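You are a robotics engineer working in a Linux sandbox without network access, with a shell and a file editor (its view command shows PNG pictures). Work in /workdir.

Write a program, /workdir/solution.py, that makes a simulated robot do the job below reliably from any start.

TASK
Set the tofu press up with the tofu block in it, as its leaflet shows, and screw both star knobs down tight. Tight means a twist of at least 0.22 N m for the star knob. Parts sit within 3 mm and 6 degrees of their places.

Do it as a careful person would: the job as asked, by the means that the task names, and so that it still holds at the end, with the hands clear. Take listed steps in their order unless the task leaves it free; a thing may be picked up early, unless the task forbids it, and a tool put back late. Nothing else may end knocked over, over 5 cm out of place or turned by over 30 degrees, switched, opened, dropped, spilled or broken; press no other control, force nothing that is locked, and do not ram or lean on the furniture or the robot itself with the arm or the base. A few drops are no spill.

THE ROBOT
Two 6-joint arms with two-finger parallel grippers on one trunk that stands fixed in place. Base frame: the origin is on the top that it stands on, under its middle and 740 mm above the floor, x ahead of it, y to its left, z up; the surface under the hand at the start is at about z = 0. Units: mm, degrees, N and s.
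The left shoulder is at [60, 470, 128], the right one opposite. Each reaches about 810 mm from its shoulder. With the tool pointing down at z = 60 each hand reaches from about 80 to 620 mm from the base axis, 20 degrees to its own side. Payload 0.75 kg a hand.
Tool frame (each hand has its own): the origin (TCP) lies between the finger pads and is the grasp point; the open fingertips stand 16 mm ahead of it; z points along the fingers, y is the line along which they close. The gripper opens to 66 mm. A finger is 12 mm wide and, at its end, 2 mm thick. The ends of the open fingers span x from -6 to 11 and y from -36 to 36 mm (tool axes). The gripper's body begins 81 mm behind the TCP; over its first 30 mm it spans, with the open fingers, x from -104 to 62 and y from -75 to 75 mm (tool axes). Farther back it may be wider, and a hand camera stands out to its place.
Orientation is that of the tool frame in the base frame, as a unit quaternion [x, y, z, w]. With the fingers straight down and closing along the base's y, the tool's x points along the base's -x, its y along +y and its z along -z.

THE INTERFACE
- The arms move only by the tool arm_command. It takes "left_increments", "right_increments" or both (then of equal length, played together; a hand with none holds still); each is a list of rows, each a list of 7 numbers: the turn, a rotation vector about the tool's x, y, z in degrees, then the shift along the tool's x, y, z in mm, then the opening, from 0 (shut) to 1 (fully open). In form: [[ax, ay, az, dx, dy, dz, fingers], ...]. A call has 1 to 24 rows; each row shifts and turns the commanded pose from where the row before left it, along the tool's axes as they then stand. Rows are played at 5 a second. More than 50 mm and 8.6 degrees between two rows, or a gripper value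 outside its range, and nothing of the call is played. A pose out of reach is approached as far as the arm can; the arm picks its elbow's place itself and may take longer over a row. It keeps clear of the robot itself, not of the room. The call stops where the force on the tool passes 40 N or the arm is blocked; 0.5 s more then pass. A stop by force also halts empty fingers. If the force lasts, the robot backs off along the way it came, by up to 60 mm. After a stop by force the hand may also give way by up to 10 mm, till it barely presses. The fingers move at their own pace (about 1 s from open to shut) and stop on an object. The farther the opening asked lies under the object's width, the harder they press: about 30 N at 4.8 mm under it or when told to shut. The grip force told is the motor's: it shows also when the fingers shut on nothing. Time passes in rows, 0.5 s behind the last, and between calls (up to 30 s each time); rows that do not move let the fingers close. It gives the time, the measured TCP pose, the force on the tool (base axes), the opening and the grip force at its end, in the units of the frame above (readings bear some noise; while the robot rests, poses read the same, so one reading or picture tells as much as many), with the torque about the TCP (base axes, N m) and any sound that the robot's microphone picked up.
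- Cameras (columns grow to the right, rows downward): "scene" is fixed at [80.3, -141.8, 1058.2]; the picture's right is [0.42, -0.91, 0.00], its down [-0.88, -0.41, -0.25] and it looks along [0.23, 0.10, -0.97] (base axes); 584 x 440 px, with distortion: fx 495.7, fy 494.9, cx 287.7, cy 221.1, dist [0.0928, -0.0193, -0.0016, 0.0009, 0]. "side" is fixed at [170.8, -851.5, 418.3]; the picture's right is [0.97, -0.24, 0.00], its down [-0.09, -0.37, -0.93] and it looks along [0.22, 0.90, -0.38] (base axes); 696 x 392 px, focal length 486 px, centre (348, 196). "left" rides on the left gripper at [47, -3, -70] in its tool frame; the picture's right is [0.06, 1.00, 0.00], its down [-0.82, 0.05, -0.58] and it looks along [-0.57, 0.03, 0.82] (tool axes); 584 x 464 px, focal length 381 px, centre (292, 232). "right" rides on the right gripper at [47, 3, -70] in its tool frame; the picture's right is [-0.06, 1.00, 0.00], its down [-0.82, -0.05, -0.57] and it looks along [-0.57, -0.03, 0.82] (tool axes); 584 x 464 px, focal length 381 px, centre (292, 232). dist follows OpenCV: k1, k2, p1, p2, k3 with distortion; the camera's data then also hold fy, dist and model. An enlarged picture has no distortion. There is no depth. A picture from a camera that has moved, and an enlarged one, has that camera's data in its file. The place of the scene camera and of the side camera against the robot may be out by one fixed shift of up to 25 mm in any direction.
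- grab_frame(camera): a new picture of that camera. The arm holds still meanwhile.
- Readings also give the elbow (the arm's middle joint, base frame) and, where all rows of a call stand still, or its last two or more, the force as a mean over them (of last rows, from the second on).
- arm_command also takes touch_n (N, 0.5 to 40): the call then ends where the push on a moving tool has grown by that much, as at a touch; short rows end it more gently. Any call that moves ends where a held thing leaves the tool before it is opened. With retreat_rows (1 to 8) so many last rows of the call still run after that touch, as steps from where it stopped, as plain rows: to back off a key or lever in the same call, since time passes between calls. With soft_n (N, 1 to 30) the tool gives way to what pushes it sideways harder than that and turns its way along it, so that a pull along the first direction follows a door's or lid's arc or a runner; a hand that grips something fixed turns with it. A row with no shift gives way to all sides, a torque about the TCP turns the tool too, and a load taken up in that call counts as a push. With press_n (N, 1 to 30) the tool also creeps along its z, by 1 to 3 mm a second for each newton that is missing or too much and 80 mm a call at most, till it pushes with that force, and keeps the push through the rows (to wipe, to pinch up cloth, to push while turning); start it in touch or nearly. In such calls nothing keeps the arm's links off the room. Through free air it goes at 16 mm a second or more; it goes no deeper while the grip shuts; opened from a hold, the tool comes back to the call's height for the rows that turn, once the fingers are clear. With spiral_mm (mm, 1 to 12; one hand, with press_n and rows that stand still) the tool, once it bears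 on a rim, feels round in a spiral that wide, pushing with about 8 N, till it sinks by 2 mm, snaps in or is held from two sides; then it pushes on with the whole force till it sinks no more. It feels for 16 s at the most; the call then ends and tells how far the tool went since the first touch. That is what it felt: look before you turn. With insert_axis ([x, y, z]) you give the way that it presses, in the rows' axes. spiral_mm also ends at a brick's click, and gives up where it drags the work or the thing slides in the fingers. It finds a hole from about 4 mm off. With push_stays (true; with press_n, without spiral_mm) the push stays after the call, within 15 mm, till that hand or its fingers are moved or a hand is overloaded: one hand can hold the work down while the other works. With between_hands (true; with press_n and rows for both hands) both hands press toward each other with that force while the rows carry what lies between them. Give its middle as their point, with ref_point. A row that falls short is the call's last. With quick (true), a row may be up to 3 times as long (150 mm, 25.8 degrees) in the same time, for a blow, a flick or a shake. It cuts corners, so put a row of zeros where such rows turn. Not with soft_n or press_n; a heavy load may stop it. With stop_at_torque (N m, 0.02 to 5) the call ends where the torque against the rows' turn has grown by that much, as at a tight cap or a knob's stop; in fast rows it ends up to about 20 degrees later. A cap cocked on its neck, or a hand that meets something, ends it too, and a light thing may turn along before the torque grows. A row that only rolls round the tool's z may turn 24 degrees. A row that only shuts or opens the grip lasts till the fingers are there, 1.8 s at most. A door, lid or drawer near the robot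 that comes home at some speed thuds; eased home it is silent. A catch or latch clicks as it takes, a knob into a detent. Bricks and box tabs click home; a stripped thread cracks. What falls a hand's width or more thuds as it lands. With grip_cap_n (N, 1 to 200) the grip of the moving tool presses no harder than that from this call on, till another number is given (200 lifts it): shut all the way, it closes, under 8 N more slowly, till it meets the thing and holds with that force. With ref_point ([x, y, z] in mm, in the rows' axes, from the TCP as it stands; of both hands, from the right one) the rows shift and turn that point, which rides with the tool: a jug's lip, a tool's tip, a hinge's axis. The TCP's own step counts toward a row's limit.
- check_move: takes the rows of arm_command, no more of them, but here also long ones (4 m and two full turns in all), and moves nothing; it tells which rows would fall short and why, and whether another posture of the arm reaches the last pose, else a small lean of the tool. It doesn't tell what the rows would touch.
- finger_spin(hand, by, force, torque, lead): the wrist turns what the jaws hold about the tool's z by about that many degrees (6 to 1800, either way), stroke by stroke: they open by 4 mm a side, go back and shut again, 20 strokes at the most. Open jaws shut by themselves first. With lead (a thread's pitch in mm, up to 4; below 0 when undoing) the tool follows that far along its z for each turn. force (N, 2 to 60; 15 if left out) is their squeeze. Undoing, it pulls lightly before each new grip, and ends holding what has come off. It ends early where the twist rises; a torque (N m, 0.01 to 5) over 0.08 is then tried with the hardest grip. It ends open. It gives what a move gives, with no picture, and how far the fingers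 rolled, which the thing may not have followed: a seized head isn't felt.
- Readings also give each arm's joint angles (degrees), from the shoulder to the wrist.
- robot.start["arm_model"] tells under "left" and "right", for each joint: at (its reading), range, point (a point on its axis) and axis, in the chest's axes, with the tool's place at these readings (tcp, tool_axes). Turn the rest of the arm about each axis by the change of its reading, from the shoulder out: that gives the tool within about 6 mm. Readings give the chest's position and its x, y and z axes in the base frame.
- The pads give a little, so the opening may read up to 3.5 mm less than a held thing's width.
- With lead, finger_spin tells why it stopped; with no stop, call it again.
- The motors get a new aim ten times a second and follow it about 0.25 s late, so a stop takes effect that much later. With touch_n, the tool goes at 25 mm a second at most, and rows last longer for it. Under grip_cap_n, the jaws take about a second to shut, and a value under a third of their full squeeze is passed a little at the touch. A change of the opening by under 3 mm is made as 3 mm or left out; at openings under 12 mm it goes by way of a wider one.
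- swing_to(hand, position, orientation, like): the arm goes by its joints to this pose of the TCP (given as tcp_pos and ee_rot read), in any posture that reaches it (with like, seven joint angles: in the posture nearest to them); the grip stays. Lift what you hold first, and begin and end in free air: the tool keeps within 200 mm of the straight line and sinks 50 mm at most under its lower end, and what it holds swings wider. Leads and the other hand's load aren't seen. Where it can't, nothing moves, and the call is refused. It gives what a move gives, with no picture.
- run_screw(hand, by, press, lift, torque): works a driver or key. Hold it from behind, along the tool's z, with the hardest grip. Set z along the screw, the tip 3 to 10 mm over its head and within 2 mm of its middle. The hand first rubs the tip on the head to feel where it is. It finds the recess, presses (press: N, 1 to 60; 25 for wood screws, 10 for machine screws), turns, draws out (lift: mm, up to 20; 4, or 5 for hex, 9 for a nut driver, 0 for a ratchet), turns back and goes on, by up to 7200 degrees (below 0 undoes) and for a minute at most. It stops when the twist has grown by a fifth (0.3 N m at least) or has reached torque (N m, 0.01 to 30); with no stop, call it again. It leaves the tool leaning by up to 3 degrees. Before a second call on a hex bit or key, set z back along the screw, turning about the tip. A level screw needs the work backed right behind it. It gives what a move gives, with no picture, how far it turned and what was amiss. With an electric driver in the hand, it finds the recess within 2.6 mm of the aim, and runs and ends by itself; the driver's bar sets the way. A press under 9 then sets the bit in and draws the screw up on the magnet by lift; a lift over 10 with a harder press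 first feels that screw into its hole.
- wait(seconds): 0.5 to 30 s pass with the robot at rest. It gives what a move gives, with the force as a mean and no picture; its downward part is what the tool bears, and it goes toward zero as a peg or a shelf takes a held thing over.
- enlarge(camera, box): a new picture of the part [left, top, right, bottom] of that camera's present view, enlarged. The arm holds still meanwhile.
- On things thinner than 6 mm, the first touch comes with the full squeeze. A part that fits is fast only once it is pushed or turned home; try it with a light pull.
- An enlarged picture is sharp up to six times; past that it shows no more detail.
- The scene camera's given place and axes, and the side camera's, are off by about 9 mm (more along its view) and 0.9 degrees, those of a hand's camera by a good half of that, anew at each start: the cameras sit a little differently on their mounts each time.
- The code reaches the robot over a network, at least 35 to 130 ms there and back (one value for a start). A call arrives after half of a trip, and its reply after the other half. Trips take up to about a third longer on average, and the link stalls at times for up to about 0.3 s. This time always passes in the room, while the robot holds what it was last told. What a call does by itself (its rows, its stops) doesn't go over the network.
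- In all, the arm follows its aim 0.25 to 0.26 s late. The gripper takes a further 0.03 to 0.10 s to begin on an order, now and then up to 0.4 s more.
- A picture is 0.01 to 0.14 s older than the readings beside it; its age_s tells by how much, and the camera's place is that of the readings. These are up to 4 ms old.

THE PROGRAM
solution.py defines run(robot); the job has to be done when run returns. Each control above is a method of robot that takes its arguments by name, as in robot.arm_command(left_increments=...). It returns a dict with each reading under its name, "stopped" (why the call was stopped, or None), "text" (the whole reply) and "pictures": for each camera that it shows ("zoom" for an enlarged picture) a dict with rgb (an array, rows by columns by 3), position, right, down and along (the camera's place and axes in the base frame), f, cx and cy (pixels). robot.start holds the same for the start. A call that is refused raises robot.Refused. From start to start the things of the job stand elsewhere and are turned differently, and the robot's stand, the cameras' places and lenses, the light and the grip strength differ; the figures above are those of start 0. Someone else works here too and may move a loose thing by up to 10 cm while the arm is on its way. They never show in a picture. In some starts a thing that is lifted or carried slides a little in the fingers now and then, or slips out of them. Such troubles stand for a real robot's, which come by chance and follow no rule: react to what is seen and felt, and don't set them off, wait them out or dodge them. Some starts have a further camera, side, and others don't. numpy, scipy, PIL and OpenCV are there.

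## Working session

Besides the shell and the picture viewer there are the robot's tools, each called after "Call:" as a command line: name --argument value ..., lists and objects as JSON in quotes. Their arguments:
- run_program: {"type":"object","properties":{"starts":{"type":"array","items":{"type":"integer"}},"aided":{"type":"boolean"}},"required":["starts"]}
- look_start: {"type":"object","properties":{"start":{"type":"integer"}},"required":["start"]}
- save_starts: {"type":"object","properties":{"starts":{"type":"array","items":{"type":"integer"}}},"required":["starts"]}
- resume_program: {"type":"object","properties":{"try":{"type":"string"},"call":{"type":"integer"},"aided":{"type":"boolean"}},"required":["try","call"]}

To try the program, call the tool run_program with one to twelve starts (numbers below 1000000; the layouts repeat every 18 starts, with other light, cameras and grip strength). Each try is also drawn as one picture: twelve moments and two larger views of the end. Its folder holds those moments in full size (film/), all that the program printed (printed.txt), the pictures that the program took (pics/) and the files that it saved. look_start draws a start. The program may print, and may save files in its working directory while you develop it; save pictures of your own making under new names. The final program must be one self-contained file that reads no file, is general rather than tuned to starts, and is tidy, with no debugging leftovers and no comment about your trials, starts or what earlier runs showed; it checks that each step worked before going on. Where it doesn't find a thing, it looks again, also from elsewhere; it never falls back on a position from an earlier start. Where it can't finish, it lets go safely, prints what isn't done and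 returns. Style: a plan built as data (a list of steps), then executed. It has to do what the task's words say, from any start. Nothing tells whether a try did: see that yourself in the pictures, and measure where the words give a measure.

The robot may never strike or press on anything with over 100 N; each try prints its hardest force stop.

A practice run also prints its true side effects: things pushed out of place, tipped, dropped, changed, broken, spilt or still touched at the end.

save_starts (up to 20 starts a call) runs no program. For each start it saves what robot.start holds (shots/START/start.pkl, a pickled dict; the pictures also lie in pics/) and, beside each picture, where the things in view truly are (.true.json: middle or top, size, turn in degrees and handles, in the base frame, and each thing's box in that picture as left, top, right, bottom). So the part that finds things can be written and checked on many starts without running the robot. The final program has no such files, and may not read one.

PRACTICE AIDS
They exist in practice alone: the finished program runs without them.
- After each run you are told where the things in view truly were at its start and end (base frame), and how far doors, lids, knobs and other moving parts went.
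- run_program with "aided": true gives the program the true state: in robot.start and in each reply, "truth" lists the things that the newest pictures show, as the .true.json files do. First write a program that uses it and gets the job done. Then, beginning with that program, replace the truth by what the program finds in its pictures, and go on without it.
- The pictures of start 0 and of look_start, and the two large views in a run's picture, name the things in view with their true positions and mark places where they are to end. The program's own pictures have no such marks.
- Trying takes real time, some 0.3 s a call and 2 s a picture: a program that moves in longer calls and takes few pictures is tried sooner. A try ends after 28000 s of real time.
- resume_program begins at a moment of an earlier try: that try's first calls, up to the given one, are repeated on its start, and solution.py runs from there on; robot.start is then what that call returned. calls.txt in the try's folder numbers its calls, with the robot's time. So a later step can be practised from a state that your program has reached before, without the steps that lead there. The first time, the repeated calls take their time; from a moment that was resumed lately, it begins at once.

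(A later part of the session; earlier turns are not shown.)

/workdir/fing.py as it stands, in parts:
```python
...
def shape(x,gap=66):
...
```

```bash
cd /workdir && cat exp/dev.py exp/run.py devlib.py tmp/m.py; ls runs | tail -12; grep -H "^# @" runs/083_*/fits.txt | cut -c1-190
```

```text
import time,pickle,sys
np.set_printoptions(precision=2,suppress=True,linewidth=170)
def draw(view,bodies,others=(),within=1.5):
    im=(view.rgb*view.tint).clip(0,255).astype(np.uint8)[:,:,::-1].copy()
    for b in bodies:
        o=Outline(view,b,others)
        if not len(o): continue
        for p,a in zip(o.pixels,o.agreement(within)):
            cv2.circle(im,tuple(int(round(v*16)) for v in p),14,(255,60,0) if a else (0,0,255),-1,cv2.LINE_AA,4)
    return im
NFIT=[0];LOGF=open("fits.txt","w")
def trace(self,part,view,fit,good):
    s=step_between(fit.expected,fit.pose);NFIT[0]+=1
    cam=view.eye.parent.name if view.eye.parent else 'scene'
    LOGF.write(f"fit{NFIT[0]:03d} {cam} {part.name} {'ok' if good else 'BAD'} sh {fit.share:.2f} n {fit.count} sur {fit.surprise:.1f} rot {s[:3]/DEG} pos {s[3:]}{true_of(self,part,fit)}\n");LOGF.flush()
    cv2.imwrite(f'fit{NFIT[0]:03d}.jpg',draw(view,[Body(part.shape,fit.pose)],self.screens(part,view.eye)),[cv2.IMWRITE_JPEG_QUALITY,80])
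Rig.trace=trace
def note(self,*w):
    if 'merit' not in w[0] and 'candidate' not in w[0]: print(*w)
    LOGF.write('# '+' '.join(map(str,w))+'\n');LOGF.flush()
Rig.note=note

def true_of(g,part,fit):
    r=getattr(g.robot,'last',None)
    if not r or part is g.leaflet: return ''
    t=r['truth'];t=t['things'] if isinstance(t,dict) else t
    c=apply(fit.pose,Z*part.kind.height/2)
    t=[x for x in t if x['name']=={'base':'press base'}.get(part.name,part.name)]
    if not t: return ''
    x=min(t,key=lambda x:norm(c-x['centre']))
    return f" TRUE-est {(x['centre']-c).round()} tilt {x.get('tilt')}"+(f" {x['size']}" if part.kind is TOFU else '')

def heights(self):
    r=getattr(self.robot,'last',None)
    if not r: return ''
    t=r['truth'];t=t['things'] if isinstance(t,dict) else t
    return ' '.join(x['name'].split()[-1][:3]+'%d'%x['foot_top_z'][0] for x in t if x['name'].split()[-1] in('board','sleeve','knob'))
Rig.heights=heights
import json,traceback,base64,zlib,os
NAMES={'base':'press base','leaflet':'tofu press leaflet'}
RESUME=None
MOVES=open("moves.txt","w")
def rel(r):
    if not r: return ''
    t=r['truth'];t=t['things'] if isinstance(t,dict) else t
    return ' '.join(x['name'].split()[-1][:3]+'%d,%d,%d'%tuple(x['centre'])+('/%d'%x['yaw'] if x['name']=='press base' else '') for x in t if x['name'] in('press base','drip pan','draining grid','tofu block','pressing board'))
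class Counted:
    def __init__(s,robot,n=0): s.robot=robot;s.n=n;s.start=robot.start;s.Refused=robot.Refused;s.last=None
    def __getattr__(s,k):
        f=getattr(s.robot,k)
        def g(**a):
            s.n+=1;r=f(**a)
            if 'truth' in r and r['truth']: s.last=r
            if k=='arm_command':
                h='left' if 'left_increments' in a else 'right';rows=np.array(a[h+'_increments']);R=Rotation.from_quat(r[h+'_ee_rot']).as_matrix()
                MOVES.write(f"{s.n} f{NFIT[0]} {h[0]} rows {len(rows)} d {(R@rows[:,3:6].sum(0)).round(1)} r {rows[:,:3].sum(0).round(1)} {[o for o in a if 'incr' not in o]} -> {np.array(r[h+'_tcp_pos'])} F {np.array(r[h+'_contact_force'])} gap {r[h+'_finger_gap']} j {np.array(r[h+'_joint angles']).round()} {r['stopped'] or ''} {r.get('sound') or ''} | {rel(s.last)}\n");MOVES.flush()
            return r
        return g
def snapshot(g):
    nodes=[g.scene]+g.inventory+[n for a in g.arms for n in(a.camera,a.fingers)]
    start={k:v for k,v in g.robot.start.items() if k not in('pictures','truth')}
    start['pictures']={c:{k:v for k,v in p.items() if k!='rgb'} for c,p in g.robot.start['pictures'].items()}
    return dict(stand=g.stand,n=g.robot.n,start=start,cov=g.belief.cov,locals=[n.local for n in nodes],child=[p.parent is g.base for p in g.inventory],found=[p.found for p in g.inventory],
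        arms=[(a.offset,a.slack,a.read,a.gap,a.opening) for a in g.arms],seated={(st.kind.name,st.rod):g.inventory.index(p) for p,st in g.seated.items()})
def restore(robot,d):
    r=Counted(robot,d['n']);r.start=d['start'];g=Job(r)
    nodes=[g.scene]+g.inventory+[n for a in g.arms for n in(a.camera,a.fingers)]
    for n,l in zip(nodes,d['locals']): n.local=l
    for p,c,f in zip(g.inventory,d['child'],d['found']): p.parent=g.base if c else None;p.found=f
    for a,v in zip(g.arms,d['arms']): a.offset,a.slack,a.read,a.gap,a.opening=v;a.correct(0,0)
    g.belief.cov=d['cov'];g.seated={g.inventory[i]:next(st for st in PLAN if st.kind and (st.kind.name,st.rod)==k) for k,i in d['seated'].items()}
    g.stand=d.get('stand',g.base.pose)
    g.call('wait',seconds=0.5)
    return g
def carry_from(g,first):
    import inspect
    src=CARRY.replace('at, setbacks, trouble, shaken = 0,','at, setbacks, trouble, shaken = %d,'%first)
    ns=dict(globals());exec(src,ns)
    return ns['carry_out'](g,PLAN)
CARRY=None
def run(robot):
    first=0
    if RESUME: first,d=pickle.loads(zlib.decompress(base64.b64decode(RESUME)));g=restore(robot,d);first+='v2' not in d
    else: g=Job(Counted(robot))
    try:
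        def mark(at,step,shaken):
            i=[st.words for st in PLAN].index(step.words)
            if not shaken:
                pickle.dump((i,dict(snapshot(g),v2=1)),open(f'state{i}.pkl','wb'))
                g.note('==',i,step.words,'call',g.robot.n,'cpu',round(time.process_time()))
        g.mark=mark
        undone,trouble=carry_from(g,first)
        if undone: g.note('GAVE UP');g.give_up()
        else: g.note('DONE')
    except Exception: traceback.print_exc(file=sys.stdout,limit=-3)
    g.robot.grab_frame(camera='scene');json.dump(g.robot.last and g.robot.last['truth'],open('end.json','w'));print(' '*2500)
import pickle,glob,sys,json,time
import numpy as np,cv2
np.set_printoptions(precision=2,suppress=True,linewidth=170)
for f in sorted(glob.glob('/workdir/src/*.py')): exec(compile(open(f).read(),f,'exec'))
def draw(view,bodies,others=(),scale=1,within=1.5):
    im=(view.rgb*view.tint).clip(0,255).astype(np.uint8)[:,:,::-1].copy()
    im=cv2.resize(im,None,fx=scale,fy=scale,interpolation=cv2.INTER_CUBIC)
    for b in bodies:
        o=Outline(view,b,[x for x in list(others)+list(bodies) if x is not b])
        if not len(o): continue
        for p,a in zip(o.pixels,o.agreement(within)):
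            cv2.circle(im,tuple(int(round(((v+.5)*scale-.5)*16)) for v in p),14,(255,60,0) if a else (0,0,255),-1,cv2.LINE_AA,4)
    return im
def sheet(ims,cols,path,w=None):
    if w: ims=[cv2.resize(i,(w,int(i.shape[0]*w/i.shape[1])),interpolation=cv2.INTER_AREA) for i in ims]
    H=max(i.shape[0] for i in ims);W=max(i.shape[1] for i in ims)
    ims=[np.pad(i,((0,H-i.shape[0]),(0,W-i.shape[1]),(0,0))) for i in ims]
    while len(ims)%cols: ims.append(ims[0]*0)
    cv2.imwrite(path,np.vstack([np.hstack(ims[i:i+cols]) for i in range(0,len(ims),cols)]))
def tool_of(r,h): return frame(Rotation.from_quat(r[h+'_ee_rot']).as_matrix(),r[h+'_tcp_pos'])
def truth_pose(t): return flat(t['centre'][0],t['centre'][1],t['yaw']*DEG,t['foot_top_z'][0])
import re,sys
for run in sys.argv[1:]:
    L=open(f'runs/{run}/fits.txt').read().split('\n');cur=[];k=0;cand=[]
    for l in L:
        m=re.match(r'# +merit (\d+) (\w+) \[(.*)\] (\S+) (\d+) (\d+)',l)
        if l.startswith('#   candidate'): cand.append(l[13:])
        if m: cur.append((float(m[4])*int(m[5])/(int(m[5])+15)-.003*int(m[6])-.1*(m[2]=='True'),m[1],m[2][0],[round(float(v)) for v in m[3].split()],m[4],m[5]))
        elif l.startswith('# @') and cur:
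            if True:
                cur.sort(reverse=True);print(run[4:],l[3:90],len(cur))
                print('    ',' | '.join('%.2f %s%s %s %s n%s'%c for c in cur[:3]))
                
            cur=[];k+=1;cand=[]
080_start4
080_start5
080_start6
081_start4
082_start10
082_start7
082_start8
082_start9
083_start10
083_start7
083_start8
083_start9
runs/083_start10/fits.txt:# @ after drop star knob found True tilt 57 true 56 off [ 0.  2. -3.] at [ 284. -217.   17.] call 167 cpu 75
runs/083_start10/fits.txt:# @  after turn star knob found True tilt 0 true 0 off [-0.  0.  0.] at [ 314. -185.   11.] call 261 cpu 128
runs/083_start10/fits.txt:# @ after drop star knob found True tilt 57 true 0 off [ 226. -386.   -6.] at [ 88. 201.  17.] call 580 cpu 396
runs/083_start10/fits.txt:# @ Setback the star knob is not where it was
runs/083_start10/fits.txt:# @  after turn star knob found True tilt 90 true 0 off [  61. -589.   -7.] at [253. 404.  18.] call 720 cpu 515
runs/083_start10/fits.txt:# @ Setback the star knob is not where it was
runs/083_start10/fits.txt:# @  after turn star knob found True tilt 90 true 0 off [  62. -590.   -7.] at [252. 405.  18.] call 862 cpu 645
runs/083_start10/fits.txt:# @ Setback the star knob is not where it was
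runs/083_start10/fits.txt:# @  after turn star knob found True tilt 90 true 0 off [  61. -590.   -7.] at [253. 405.  18.] call 1006 cpu 777
runs/083_start7/fits.txt:# @ after drop star knob found True tilt 90 true 90 off [-4.  4. -0.] at [ 187. -438.   18.] call 154 cpu 74
runs/083_start7/fits.txt:# @ Setback no hand can take the star knob to its place
runs/083_start7/fits.txt:# @  after turn star knob found True tilt 90 true 90 off [-4.  4. -0.] at [ 187. -438.   18.] call 171 cpu 89
runs/083_start7/fits.txt:# @ Setback no hand can take the star knob to its place
runs/083_start7/fits.txt:# @  after turn star knob found True tilt 90 true 90 off [-4.  4. -0.] at [ 187. -438.   18.] call 187 cpu 104
runs/083_start7/fits.txt:# @ Setback no hand can take the star knob to its place
runs/083_start7/fits.txt:# @  after turn star knob found True tilt 90 true 90 off [-4.  5. -0.] at [ 187. -439.   18.] call 203 cpu 119
runs/083_start7/fits.txt:# @ Setback no hand can take the star knob to its place
runs/083_start7/fits.txt:# @  after turn star knob found True tilt 90 true 90 off [-4.  5.  0.] at [ 187. -439.   18.] call 219 cpu 130
runs/083_start7/fits.txt:# @ Setback no hand can take the star knob to its place
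runs/083_start7/fits.txt:# @  after turn star knob found True tilt 90 true 90 off [-4.  5.  0.] at [ 187. -439.   18.] call 235 cpu 142
runs/083_start7/fits.txt:# @ after drop star knob found True tilt 57 true 53 off [-4.  4. -4.] at [ 435. -274.   18.] call 336 cpu 186
runs/083_start7/fits.txt:# @ Setback the star knob is not where it was
runs/083_start7/fits.txt:# @  after turn star knob found True tilt 57 true 53 off [-4.  4. -4.] at [ 435. -274.   18.] call 420 cpu 248
runs/083_start7/fits.txt:# @  after turn star knob found True tilt 0 true 0 off [-4.  3.  0.] at [ 226. -153.   11.] call 474 cpu 255
runs/083_start7/fits.txt:# @ after drop spacer sleeve found True tilt 90 true 90 off [-3.  3.  0.] at [320.  69.  10.] call 565 cpu 262
runs/083_start7/fits.txt:# @  after turn spacer sleeve found True tilt 0 true 180 off [-3.  2. -0.] at [332. 172.  12.] call 619 cpu 291
runs/083_start7/fits.txt:# @ after drop spacer sleeve found True tilt 90 true 90 off [-2.  5.  0.] at [ 333. -362.   10.] call 676 cpu 296
runs/083_start7/fits.txt:# @  after turn spacer sleeve found True tilt 0 true 0 off [-2.  3. -0.] at [332. 111.  12.] call 725 cpu 318
runs/083_start8/fits.txt:# @ after drop star knob found True tilt 57 true 0 off [ -77. -594.   -7.] at [438. 460.  18.] call 166 cpu 70
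runs/083_start8/fits.txt:# @ Setback the star knob is not where it was
runs/083_start8/fits.txt:# @  after turn star knob found True tilt 57 true 56 off [ 0.  4. -1.] at [ 210. -189.   15.] call 366 cpu 220
runs/083_start8/fits.txt:# @  after turn star knob found True tilt 0 true 0 off [-3.  2.  0.] at [ 363. -229.   11.] call 412 cpu 225
runs/083_start8/fits.txt:# @ after drop star knob found True tilt 57 true 56 off [-2.  1. -3.] at [ 346. -193.   17.] call 478 cpu 239
runs/083_start8/fits.txt:# @  after turn star knob found True tilt 0 true 0 off [-3. -0.  0.] at [130.  81.  11.] call 564 cpu 276
runs/083_start8/fits.txt:# @ after drop spacer sleeve found True tilt 0 true 0 off [-2.  2. -0.] at [ 335. -167.   12.] call 618 cpu 281
runs/083_start8/fits.txt:# @ after drop spacer sleeve found True tilt 90 true 90 off [0. 3. 0.] at [ 364. -356.   10.] call 675 cpu 286
runs/083_start8/fits.txt:# @  after turn spacer sleeve found True tilt 0 true 180 off [-2. -0. -0.] at [130. 145.  12.] call 726 cpu 325
runs/083_start9/fits.txt:# @ after drop star knob found True tilt 180 true 180 off [6. 2. 1.] at [ 119. -331.   10.] call 162 cpu 73
runs/083_start9/fits.txt:# @  after turn star knob found True tilt 90 true 90 off [4. 1. 1.] at [ 154. -134.   17.] call 238 cpu 136
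runs/083_start9/fits.txt:# @ Setback the star knob is not where it was
runs/083_start9/fits.txt:# @  after turn star knob found True tilt 90 true 90 off [4. 0. 1.] at [ 154. -133.   17.] call 306 cpu 183
runs/083_start9/fits.txt:# @ Setback the star knob has shifted in the fingers
runs/083_start9/fits.txt:# @  after turn star knob found True tilt 90 true 90 off [3. 3. 0.] at [ 205. -180.   18.] call 460 cpu 298
runs/083_start9/fits.txt:# @  after turn star knob found True tilt 0 true 0 off [3. 0. 0.] at [ 138. -125.   11.] call 558 cpu 382
runs/083_start9/fits.txt:# @ after drop star knob found True tilt 180 true 180 off [6. 3. 1.] at [ 295. -344.   10.] call 658 cpu 434
runs/083_start9/fits.txt:# @  after turn star knob found True tilt 57 true 57 off [ 3.  3. -3.] at [ 250. -214.   17.] call 753 cpu 528
runs/083_start9/fits.txt:# @  after turn star knob found True tilt 0 true 0 off [-0. -0.  0.] at [204. 116.  11.] call 801 cpu 533
runs/083_start9/fits.txt:# @ after drop spacer sleeve found True tilt 90 true 90 off [1. 0. 0.] at [173.  75.  10.] call 858 cpu 537
runs/083_start9/fits.txt:# @  after turn spacer sleeve found True tilt 0 true 180 off [ 2. -0. -0.] at [128.  32.  12.] call 911 cpu 597
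runs/083_start9/fits.txt:# @ after drop spacer sleeve found True tilt 90 true 90 off [3. 2. 0.] at [ 303. -153.   10.] call 970 cpu 602
runs/083_start9/fits.txt:# @  after turn spacer sleeve found True tilt 0 true 0 off [3. 2. 0.] at [ 264. -141.   12.] call 1016 cpu 635
```

```bash
cd /workdir && for r in 083_start8 083_start10 083_start7 083_start9; do echo $r; grep -E "^fit.* scene star knob" runs/$r/fits.txt | cut -c1-170 | tail -n +3 | head -16; done; ls runs/083_start8 | head -20; ls runs/083_start8/pics | head
```

```text
083_start8
fit009 scene star knob BAD sh 0.23 n 69 sur 0.0 rot [-0.   -0.   -0.31] pos [ 0.67  0.19 -0.45] TRUE-est [ -12. -277.    1.] tilt 0
fit010 scene star knob BAD sh 0.25 n 63 sur 0.1 rot [ 0.   -0.    3.32] pos [ 1.39 -2.41 -0.58] TRUE-est [   7. -208.    1.] tilt 0
fit011 scene star knob BAD sh 0.30 n 66 sur 0.2 rot [-0.    0.   -3.72] pos [ 2.47 -3.23 -0.24] TRUE-est [   6. -207.    1.] tilt 0
fit012 scene star knob BAD sh 0.25 n 68 sur 0.1 rot [ 0.   -0.01 -0.02] pos [ 1.41 -0.7  -0.94] TRUE-est [   7. -210.    1.] tilt 0
fit013 scene star knob ok sh 0.90 n 67 sur 7.3 rot [ 0.    0.   26.96] pos [-1.13  1.89 -0.92] TRUE-est [6. 8. 1.] tilt 0
fit014 scene star knob BAD sh 0.27 n 67 sur 0.2 rot [ 0.  -0.   4.5] pos [ 0.2  -1.   -0.69] TRUE-est [ -13. -275.    1.] tilt 0
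fit015 scene star knob BAD sh 0.32 n 65 sur 0.0 rot [-0.    0.   -0.87] pos [ 1.38 -1.88 -0.17] TRUE-est [ -14. -274.    0.] tilt 0
fit016 scene star knob BAD sh 0.22 n 69 sur 0.0 rot [-0.   -0.    0.39] pos [ 0.13 -1.56 -0.14] TRUE-est [ -12. -275.    0.] tilt 0
fit017 scene star knob BAD sh 0.25 n 63 sur 0.1 rot [ 0.   -0.    1.23] pos [ 0.98 -2.66 -0.73] TRUE-est [   7. -208.    1.] tilt 0
fit018 scene star knob BAD sh 0.30 n 66 sur 0.1 rot [-0.  -0.  -3.4] pos [ 1.77 -3.18 -0.32] TRUE-est [   6. -207.    1.] tilt 0
fit019 scene star knob BAD sh 0.26 n 68 sur 0.0 rot [ 0.   -0.    0.65] pos [ 0.63 -1.23 -0.73] TRUE-est [   7. -209.    1.] tilt 0
fit020 scene star knob ok sh 0.78 n 67 sur 0.4 rot [ 0.01 -0.   -6.05] pos [ 0.72  0.97 -1.01] TRUE-est [6. 8. 1.] tilt 0
fit048 scene star knob ok sh 0.78 n 67 sur 0.1 rot [ 0.   -0.   -0.04] pos [ 0.35 -0.18 -0.9 ] TRUE-est [-3.  4.  1.] tilt 0
fit053 scene star knob ok sh 0.88 n 32 sur 1.6 rot [-0.62  7.16 -1.77] pos [ 0.59 33.99  0.2 ] TRUE-est [ -77. -594.   -7.] tilt 0
fit061 scene star knob ok sh 0.79 n 67 sur 0.1 rot [ 0.   -0.   -0.02] pos [ 0.29 -0.14 -0.81] TRUE-est [-3.  3.  1.] tilt 0
fit071 scene star knob ok sh 0.85 n 66 sur 0.0 rot [ 0.   -0.    0.03] pos [ 3.07 -0.14 -0.56] TRUE-est [-3.  2.  1.] tilt 0
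083_start10
fit009 scene star knob BAD sh 0.23 n 61 sur 0.0 rot [ 0.   -0.   -0.68] pos [ 1.38 -1.67 -0.21] TRUE-est [ 167. -262.    1.] tilt 0
fit010 scene star knob ok sh 0.88 n 60 sur 2.1 rot [ 0.    0.   14.49] pos [ 1.39  0.2  -0.57] TRUE-est [-10.   9.   1.] tilt 0
fit011 scene star knob BAD sh 0.22 n 64 sur 0.4 rot [ 0.   -0.   -6.39] pos [-0.32 -0.13 -0.22] TRUE-est [ 168. -263.    1.] tilt 0
fit012 scene star knob BAD sh 0.25 n 61 sur 0.0 rot [ 0.   -0.   -1.58] pos [ 1.36 -1.27 -0.18] TRUE-est [ 167. -262.    0.] tilt 0
fit013 scene star knob BAD sh 0.23 n 61 sur 0.0 rot [ 0.   -0.   -1.73] pos [ 0.83 -1.79 -0.22] TRUE-est [ 167. -262.    1.] tilt 0
fit014 scene star knob BAD sh 0.28 n 60 sur 0.3 rot [-0.    0.   -5.12] pos [ 0.66 -1.74  0.03] TRUE-est [   4. -176.    0.] tilt 0
fit015 scene star knob BAD sh 0.26 n 62 sur 0.1 rot [-0.   -0.01  1.6 ] pos [ 2.11 -0.76 -0.66] TRUE-est [   3. -177.    1.] tilt 0
fit016 scene star knob BAD sh 0.31 n 62 sur 0.0 rot [-0.    0.01  0.01] pos [ 0.96 -0.07  0.22] TRUE-est [   4. -178.    0.] tilt 0
fit017 scene star knob BAD sh 0.15 n 60 sur 0.0 rot [-0.   -0.    0.11] pos [ 4.81 -2.71  0.11] TRUE-est [  28. -127.    0.] tilt 0
fit018 scene star knob BAD sh 0.19 n 63 sur 1.9 rot [-0.01  0.   13.59] pos [5.84 7.18 0.21] TRUE-est [  27. -137.    0.] tilt 0
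fit019 scene star knob BAD sh 0.20 n 60 sur 0.0 rot [ 0.  -0.  -0.3] pos [ 4.13  6.83 -0.02] TRUE-est [  29. -137.    0.] tilt 0
fit020 scene star knob BAD sh 0.18 n 62 sur 0.2 rot [-0.    0.    3.87] pos [2.08 2.9  0.07] TRUE-est [257.  34.   0.] tilt 0
fit021 scene star knob BAD sh 0.20 n 61 sur 1.7 rot [-0.    0.   12.87] pos [-0.53 -3.5   0.09] TRUE-est [260.  40.   0.] tilt 0
fit022 scene star knob BAD sh 0.22 n 60 sur 0.3 rot [ 0.   -0.   -5.48] pos [-0.36 -3.4  -0.13] TRUE-est [259.  40.   0.] tilt 0
fit023 scene star knob ok sh 0.95 n 60 sur 0.3 rot [ 0.01 -0.01 -5.02] pos [ 2.52 -2.25 -0.49] TRUE-est [-6. 10.  1.] tilt 0
fit052 scene star knob ok sh 0.92 n 59 sur 0.0 rot [ 0.   -0.    0.01] pos [ 0.05  0.01 -0.22] TRUE-est [-1.  3.  1.] tilt 0
083_start7
fit032 scene star knob ok sh 0.87 n 61 sur 0.0 rot [0.   0.   0.01] pos [ 0.3  -0.09 -0.66] TRUE-est [-5.  3.  1.] tilt 0
fit037 scene star knob ok sh 0.77 n 70 sur 1.2 rot [-1.24 -3.94  9.25] pos [ 0.27  1.22 -0.83] TRUE-est [-4.  4.  0.] tilt 90
fit043 scene star knob ok sh 0.73 n 70 sur 0.0 rot [-0.05 -0.06  0.04] pos [ 0.11 -0.17 -0.48] TRUE-est [-4.  4.  0.] tilt 90
fit044 scene star knob ok sh 0.85 n 61 sur 0.0 rot [ 0.  0. -0.] pos [ 0.31 -0.1  -0.61] TRUE-est [-5.  3.  1.] tilt 0
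fit054 scene star knob ok sh 0.71 n 70 sur 0.0 rot [-0.02 -0.01  0.02] pos [ 0.12 -0.17 -0.44] TRUE-est [-4.  5.  0.] tilt 90
fit055 scene star knob ok sh 0.85 n 61 sur 0.0 rot [ 0.  0. -0.] pos [ 0.29 -0.11 -0.6 ] TRUE-est [-5.  3.  1.] tilt 0
fit065 scene star knob ok sh 0.70 n 70 sur 0.0 rot [ 0.02 -0.25  0.1 ] pos [ 0.28 -0.17 -0.52] TRUE-est [-4.  5.  0.] tilt 90
fit066 scene star knob ok sh 0.85 n 61 sur 0.0 rot [-0.    0.    0.01] pos [ 0.29 -0.11 -0.57] TRUE-est [-5.  3.  1.] tilt 0
fit076 scene star knob ok sh 0.71 n 70 sur 0.0 rot [ 0.02 -0.19  0.06] pos [ 0.22 -0.18 -0.52] TRUE-est [-4.  5.  0.] tilt 90
fit077 scene star knob ok sh 0.85 n 61 sur 0.0 rot [-0.    0.    0.01] pos [ 0.28 -0.11 -0.56] TRUE-est [-5.  3.  1.] tilt 0
fit087 scene star knob ok sh 0.73 n 70 sur 0.0 rot [ 0.02 -0.16  0.06] pos [ 0.18 -0.17 -0.49] TRUE-est [-4.  5.  1.] tilt 90
fit088 scene star knob ok sh 0.84 n 61 sur 0.0 rot [-0.    0.    0.01] pos [ 0.28 -0.1  -0.56] TRUE-est [-5.  3.  1.] tilt 0
fit101 scene star knob ok sh 0.71 n 70 sur 0.0 rot [ 0.01 -0.12  0.08] pos [ 0.16 -0.15 -0.42] TRUE-est [-4.  5.  1.] tilt 90
fit106 scene star knob ok sh 0.82 n 56 sur 0.7 rot [-4.71  3.89 -0.83] pos [ 4.19 10.72 -0.43] TRUE-est [-4.  4. -3.] tilt 53
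fit114 scene star knob ok sh 0.69 n 70 sur 0.0 rot [ 0.01 -0.09  0.03] pos [ 0.16 -0.16 -0.44] TRUE-est [-3.  5.  1.] tilt 90
fit119 scene star knob ok sh 0.82 n 56 sur 0.6 rot [-4.7   3.34 -0.25] pos [10.27 -7.3  -0.47] TRUE-est [-4.  4. -3.] tilt 53
083_start9
fit009 scene star knob BAD sh 0.32 n 59 sur 0.0 rot [-0.   -0.   -1.13] pos [ 1.4  -0.5   0.06] TRUE-est [  30. -226.    0.] tilt 0
fit010 scene star knob ok sh 0.77 n 57 sur 8.2 rot [  0.01   0.   -28.78] pos [ 0.73 -2.4  -0.5 ] TRUE-est [12. -1.  1.] tilt 0
fit011 scene star knob BAD sh 0.28 n 61 sur 0.0 rot [-0.   -0.   -0.43] pos [ 1.2  -0.88  0.28] TRUE-est [  28. -226.    0.] tilt 0
fit012 scene star knob BAD sh 0.24 n 58 sur 0.0 rot [ 0.   -0.   -2.22] pos [-0.72 -1.01  0.03] TRUE-est [  30. -226.    0.] tilt 0
fit013 scene star knob BAD sh 0.36 n 59 sur 0.0 rot [-0.    0.    0.28] pos [-1.11 -2.24  0.18] TRUE-est [  30. -225.    0.] tilt 0
fit014 scene star knob BAD sh 0.29 n 59 sur 0.3 rot [ 0.   -0.01 -5.13] pos [ 0.73 -0.45 -0.51] TRUE-est [220. -91.   1.] tilt 0
fit015 scene star knob BAD sh 0.28 n 61 sur 0.1 rot [ 0.  -0.  -2.7] pos [ 2.62 -1.13 -0.25] TRUE-est [218. -90.   1.] tilt 0
fit016 scene star knob BAD sh 0.29 n 58 sur 0.0 rot [-0.   -0.    0.64] pos [ 2.18 -1.18 -0.08] TRUE-est [219. -90.   0.] tilt 0
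fit017 scene star knob ok sh 0.88 n 57 sur 1.0 rot [ 0.01  0.   -9.5 ] pos [ 1.53 -3.3  -0.91] TRUE-est [ 8. -2.  1.] tilt 0
fit045 scene star knob ok sh 0.91 n 57 sur 0.1 rot [ 0.01  0.   -0.15] pos [ 0.11 -0.3  -0.72] TRUE-est [6. 3. 1.] tilt 0
fit050 scene star knob ok sh 0.80 n 87 sur 6.2 rot [-0.   -0.01 24.92] pos [ 0.87 -1.38 -0.39] TRUE-est [6. 2. 1.] tilt 180
fit055 scene star knob ok sh 0.92 n 59 sur 5.5 rot [ 10.87  -9.9  -14.56] pos [ 5.77  0.98 -0.31] TRUE-est [4. 1. 1.] tilt 90
fit063 scene star knob ok sh 0.82 n 57 sur 0.0 rot [0.   0.   0.01] pos [ 0.14 -0.28 -0.59] TRUE-est [7. 2. 1.] tilt 0
fit068 scene star knob ok sh 0.93 n 59 sur 5.0 rot [  7.1  -11.31  14.78] pos [ 5.14  0.72 -0.43] TRUE-est [4. 1. 1.] tilt 90
fit084 scene star knob BAD sh 0.71 n 14 sur 0.2 rot [-0.05  0.03  0.54] pos [3.04 0.63 0.09] TRUE-est [ 5.  2. -1.] tilt 90
fit085 scene star knob ok sh 0.84 n 57 sur 0.0 rot [ 0.    0.   -0.02] pos [ 0.11 -0.27 -0.51] TRUE-est [6. 2. 1.] tilt 0
calls.txt
end.json
film
film.png
fit001.jpg
fit002.jpg
fit003.jpg
fit004.jpg
fit005.jpg
fit006.jpg
fit007.jpg
fit008.jpg
fit009.jpg
fit010.jpg
fit011.jpg
fit012.jpg
fit013.jpg
fit014.jpg
fit015.jpg
fit016.jpg
000_left.json
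000_left.png
000_right.json
000_right.png
000_scene.json
000_scene.png
000_side.json
000_side.png
005_left.json
005_left.png
```

```bash
cd /workdir && for r in 083_start8 083_start10 083_start7 083_start9; do echo $r; grep -E "^fit.* scene star knob ok" runs/$r/fits.txt | grep -vE "sur 0.[01] " | cut -c1-160 | tail -n +3; done
cat > tmp/sh.py <<'E'
import sys,cv2,numpy as np
def sheet(ims,cols,path,w=None):
    if w: ims=[cv2.resize(i,(w,int(i.shape[0]*w/i.shape[1])),interpolation=cv2.INTER_AREA) for i in ims]
    H=max(i.shape[0] for i in ims);W=max(i.shape[1] for i in ims)
    ims=[np.pad(i,((0,H-i.shape[0]),(0,W-i.shape[1]),(0,0))) for i in ims]
    while len(ims)%cols: ims.append(ims[0]*0)
    cv2.imwrite(path,np.vstack([np.hstack(ims[i:i+cols]) for i in range(0,len(ims),cols)]))
ims=[]
for a in sys.argv[1:]:
    r,ns=a.split(':')
    for n in ns.split(','):
        im=cv2.imread(f'runs/{r}/fit{int(n):03d}.jpg');cv2.putText(im,f'{r[4:]} {n}',(5,25),0,0.9,(0,255,255),2);ims.append(im)
sheet(ims,4,'tmp/s.png',400)
E
```

```text
083_start8
fit053 scene star knob ok sh 0.88 n 32 sur 1.6 rot [-0.62  7.16 -1.77] pos [ 0.59 33.99  0.2 ] TRUE-est [ -77. -594.   -7.] tilt 0
fit080 scene star knob ok sh 0.82 n 66 sur 4.6 rot [ 0.   -0.   -2.26] pos [-0.53 -2.95 -0.34] TRUE-est [-2.  2.  1.] tilt 0
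fit085 scene star knob ok sh 0.85 n 71 sur 3.3 rot [-12.68  -5.69   3.13] pos [10.3  -6.18 -0.81] TRUE-est [-2.  1. -2.] tilt 56
fit096 scene star knob ok sh 0.90 n 62 sur 1.4 rot [ 0.   -0.   11.53] pos [-1.85  2.82 -1.12] TRUE-est [-3. -0.  1.] tilt 0
fit110 scene star knob ok sh 0.87 n 67 sur 0.3 rot [ 0.   -0.    5.09] pos [ 3.69 -1.07 -0.63] TRUE-est [-2.  3.  1.] tilt 0
083_start10
fit057 scene star knob ok sh 0.71 n 62 sur 2.7 rot [12.61  2.04  2.71] pos [ 5.69  3.14 -0.54] TRUE-est [-0.  2. -3.] tilt 56
fit062 scene star knob ok sh 0.82 n 61 sur 0.3 rot [ 0.   0.  -5.5] pos [ 0.68  0.37 -0.21] TRUE-est [-0.  0.  1.] tilt 0
083_start7
fit106 scene star knob ok sh 0.82 n 56 sur 0.7 rot [-4.71  3.89 -0.83] pos [ 4.19 10.72 -0.43] TRUE-est [-4.  4. -3.] tilt 53
fit119 scene star knob ok sh 0.82 n 56 sur 0.6 rot [-4.7   3.34 -0.25] pos [10.27 -7.3  -0.47] TRUE-est [-4.  4. -3.] tilt 53
fit125 scene star knob ok sh 0.95 n 61 sur 10.3 rot [ -0.    -0.   -32.07] pos [ 0.24  0.74 -0.61] TRUE-est [-4.  3.  1.] tilt 0
083_start9
fit050 scene star knob ok sh 0.80 n 87 sur 6.2 rot [-0.   -0.01 24.92] pos [ 0.87 -1.38 -0.39] TRUE-est [6. 2. 1.] tilt 180
fit055 scene star knob ok sh 0.92 n 59 sur 5.5 rot [ 10.87  -9.9  -14.56] pos [ 5.77  0.98 -0.31] TRUE-est [4. 1. 1.] tilt 90
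fit068 scene star knob ok sh 0.93 n 59 sur 5.0 rot [  7.1  -11.31  14.78] pos [ 5.14  0.72 -0.43] TRUE-est [4. 1. 1.] tilt 90
fit090 scene star knob ok sh 0.76 n 67 sur 1.6 rot [-1.54  9.87  1.26] pos [-2.5   2.01 -0.2 ] TRUE-est [3. 3. 1.] tilt 90
fit109 scene star knob ok sh 0.76 n 82 sur 1.9 rot [  0.    -0.   -13.65] pos [-0.55 -2.   -0.6 ] TRUE-est [6. 3. 1.] tilt 180
fit114 scene star knob ok sh 0.84 n 56 sur 6.1 rot [ 12.74   6.64 -16.84] pos [-2.69 -0.78 -0.21] TRUE-est [ 3.  3. -3.] tilt 57
fit119 scene star knob ok sh 0.90 n 58 sur 1.0 rot [ 0.   -0.    9.43] pos [ 0.27 -0.01 -0.95] TRUE-est [-0. -0.  1.] tilt 0
```

```bash
cd /workdir && grep -E "^fit.* star knob|^# @" runs/083_start10/fits.txt | sed -n '22,70p' | cut -c1-150
```

```text
fit057 scene star knob ok sh 0.71 n 62 sur 2.7 rot [12.61  2.04  2.71] pos [ 5.69  3.14 -0.54] TRUE-est [-0.  2. -3.] tilt 56
# @ after drop star knob found True tilt 57 true 56 off [ 0.  2. -3.] at [ 284. -217.   17.] call 167 cpu 75
fit058 right star knob ok sh 0.80 n 157 sur 1.8 rot [2.56 0.22 1.72] pos [ 0.4   2.01 -0.55] TRUE-est [-1.  0. -2.] tilt 56
fit059 right star knob ok sh 0.85 n 210 sur 2.9 rot [ 0.25 -0.17 -0.15] pos [ 1.09 -0.46  1.46] TRUE-est [-1.  1. -4.] tilt 56
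fit060 right star knob ok sh 0.93 n 121 sur 1.4 rot [-1.19  0.73 -0.26] pos [ 0.51 -0.69 -0.36] TRUE-est [-1.  2. -4.] tilt 54
fit061 right star knob ok sh 0.97 n 122 sur 0.1 rot [-0.32 -0.13  0.06] pos [ 0.05 -0.1   0.06] TRUE-est [-3.  2. -4.] tilt 1
fit062 scene star knob ok sh 0.82 n 61 sur 0.3 rot [ 0.   0.  -5.5] pos [ 0.68  0.37 -0.21] TRUE-est [-0.  0.  1.] tilt 0
# @  after turn star knob found True tilt 0 true 0 off [-0.  0.  0.] at [ 314. -185.   11.] call 261 cpu 128
fit063 right star knob ok sh 0.83 n 143 sur 6.2 rot [ 0.26 -0.15 -0.38] pos [ 1.38  4.08 -0.56] TRUE-est [-2. -1.  1.] tilt 0
fit064 right star knob ok sh 0.97 n 174 sur 0.6 rot [ 0.03 -0.07 -0.12] pos [ 0.11 -0.1   0.5 ] TRUE-est [-2.  1. -0.] tilt 0
fit065 right star knob ok sh 1.00 n 121 sur 0.1 rot [ 0.38 -0.26  0.03] pos [-0.04 -0.22  0.08] TRUE-est [-2.  1. -1.] tilt 1
fit071 scene star knob ok sh 0.80 n 61 sur 0.0 rot [ 0.    0.   -0.06] pos [ 0.18  0.01 -0.32] TRUE-est [-1. -2.  1.] tilt 0
fit076 right star knob ok sh 0.85 n 60 sur 4.4 rot [13.47 -6.77 -3.23] pos [-34.15   6.6   -0.05] TRUE-est [ 226. -386.   -6.] tilt 0
# @ after drop star knob found True tilt 57 true 0 off [ 226. -386.   -6.] at [ 88. 201.  17.] call 580 cpu 396
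fit077 left star knob BAD sh 0.38 n 37 sur 6.6 rot [ 0.23 -1.04 -1.39] pos [ 3.64 13.01 -1.98] TRUE-est [ 223. -399.   -4.] tilt 0
fit078 left star knob ok sh 0.67 n 27 sur 2.4 rot [-5.89  1.84 -0.43] pos [  2.11   5.69 -10.31] TRUE-est [ 224. -394.    4.] tilt 0
fit079 left star knob BAD sh 0.36 n 88 sur 1.8 rot [-2.35 -4.2   0.51] pos [2.97 1.88 4.77] TRUE-est [ 222. -396.   -1.] tilt 0
fit080 left star knob BAD sh 0.38 n 21 sur 1.5 rot [ 0.91 -0.25 -1.09] pos [-1.55 -3.36 -4.51] TRUE-est [ 225. -390.    8.] tilt 0
fit081 left star knob BAD sh 0.50 n 26 sur 1.1 rot [ 2.27 -8.04 -1.16] pos [-0.97 -1.05  0.66] TRUE-est [ 227. -392.    3.] tilt 0
# @ Setback the star knob is not where it was
fit087 scene star knob ok sh 0.79 n 61 sur 0.0 rot [ 0.    0.   -0.03] pos [ 0.11 -0.05 -0.26] TRUE-est [-1. -2.  1.] tilt 0
fit092 left star knob ok sh 0.75 n 48 sur 1.7 rot [ 7.72 -6.12 -0.49] pos [ 4.15 17.45  0.19] TRUE-est [  61. -589.   -7.] tilt 0
# @  after turn star knob found True tilt 90 true 0 off [  61. -589.   -7.] at [253. 404.  18.] call 720 cpu 515
fit093 left star knob BAD sh 0.33 n 158 sur 12.2 rot [-5.93 -9.52 -2.08] pos [-2.81 -5.47 -3.08] TRUE-est [  66. -585.   -4.] tilt 0
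fit094 left star knob BAD sh 0.50 n 24 sur 3.8 rot [11.33 -8.76 -0.12] pos [ 1.04  3.85 -1.32] TRUE-est [  62. -589.   -5.] tilt 0
fit095 left star knob ok sh 0.82 n 17 sur 1.7 rot [-7.2   1.64  2.22] pos [-2.85  2.36 -2.82] TRUE-est [  63. -593.   -5.] tilt 0
fit096 left star knob ok sh 0.89 n 66 sur 6.9 rot [-3.75 -1.61 -2.38] pos [-0.43 -0.19  2.6 ] TRUE-est [  64. -594.   -7.] tilt 0
fit097 left star knob BAD sh 0.40 n 108 sur 38.2 rot [-1.25 -3.41  0.43] pos [ -1.75  -7.16 -17.11] TRUE-est [  67. -587.   10.] tilt 0
# @ Setback the star knob is not where it was
fit103 scene star knob ok sh 0.77 n 62 sur 0.0 rot [ 0.    0.   -0.02] pos [ 0.14 -0.03 -0.27] TRUE-est [-1. -2.  1.] tilt 0
fit108 left star knob ok sh 0.75 n 52 sur 1.9 rot [ 6.46 -8.17 -0.51] pos [ 3.86 16.01  0.09] TRUE-est [  62. -590.   -7.] tilt 0
# @  after turn star knob found True tilt 90 true 0 off [  62. -590.   -7.] at [252. 405.  18.] call 862 cpu 645
fit109 left star knob BAD sh 0.28 n 160 sur 13.0 rot [-3.75 -6.13 -1.46] pos [-4.1  -6.51 -2.47] TRUE-est [  68. -585.   -4.] tilt 0
fit110 left star knob BAD sh 0.45 n 40 sur 1.9 rot [-1.84 -5.03 -1.27] pos [-3.62 -3.73 -6.03] TRUE-est [  67. -587.   -1.] tilt 0
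fit111 left star knob ok sh 0.88 n 17 sur 1.4 rot [-7.64  3.53  1.91] pos [-1.85  0.11  0.29] TRUE-est [  62. -592.   -8.] tilt 0
fit112 left star knob ok sh 0.88 n 66 sur 6.7 rot [-2.07  1.38 -2.19] pos [ 0.31 -0.93 -1.67] TRUE-est [  61. -592.   -6.] tilt 0
fit113 left star knob BAD sh 0.09 n 191 sur 2.6 rot [-4.83 -6.76 -0.17] pos [ 0.94 -2.56 -0.13] TRUE-est [  63. -591.   -6.] tilt 0
# @ Setback the star knob is not where it was
fit119 scene star knob ok sh 0.77 n 62 sur 0.0 rot [ 0.    0.   -0.01] pos [ 0.12 -0.05 -0.26] TRUE-est [-1. -2.  1.] tilt 0
fit124 left star knob ok sh 0.77 n 52 sur 1.9 rot [ 9.68 -3.15 -0.44] pos [ 3.55 18.91  0.15] TRUE-est [  61. -590.   -7.] tilt 0
# @  after turn star knob found True tilt 90 true 0 off [  61. -590.   -7.] at [253. 405.  18.] call 1006 cpu 777
```

```bash
cd /workdir && python3 tmp/sh.py 083_start10:57,76,92,96 083_start8:53,85 083_start7:37,106 083_start9:50,55,114,90
```

```text
(no output)
```

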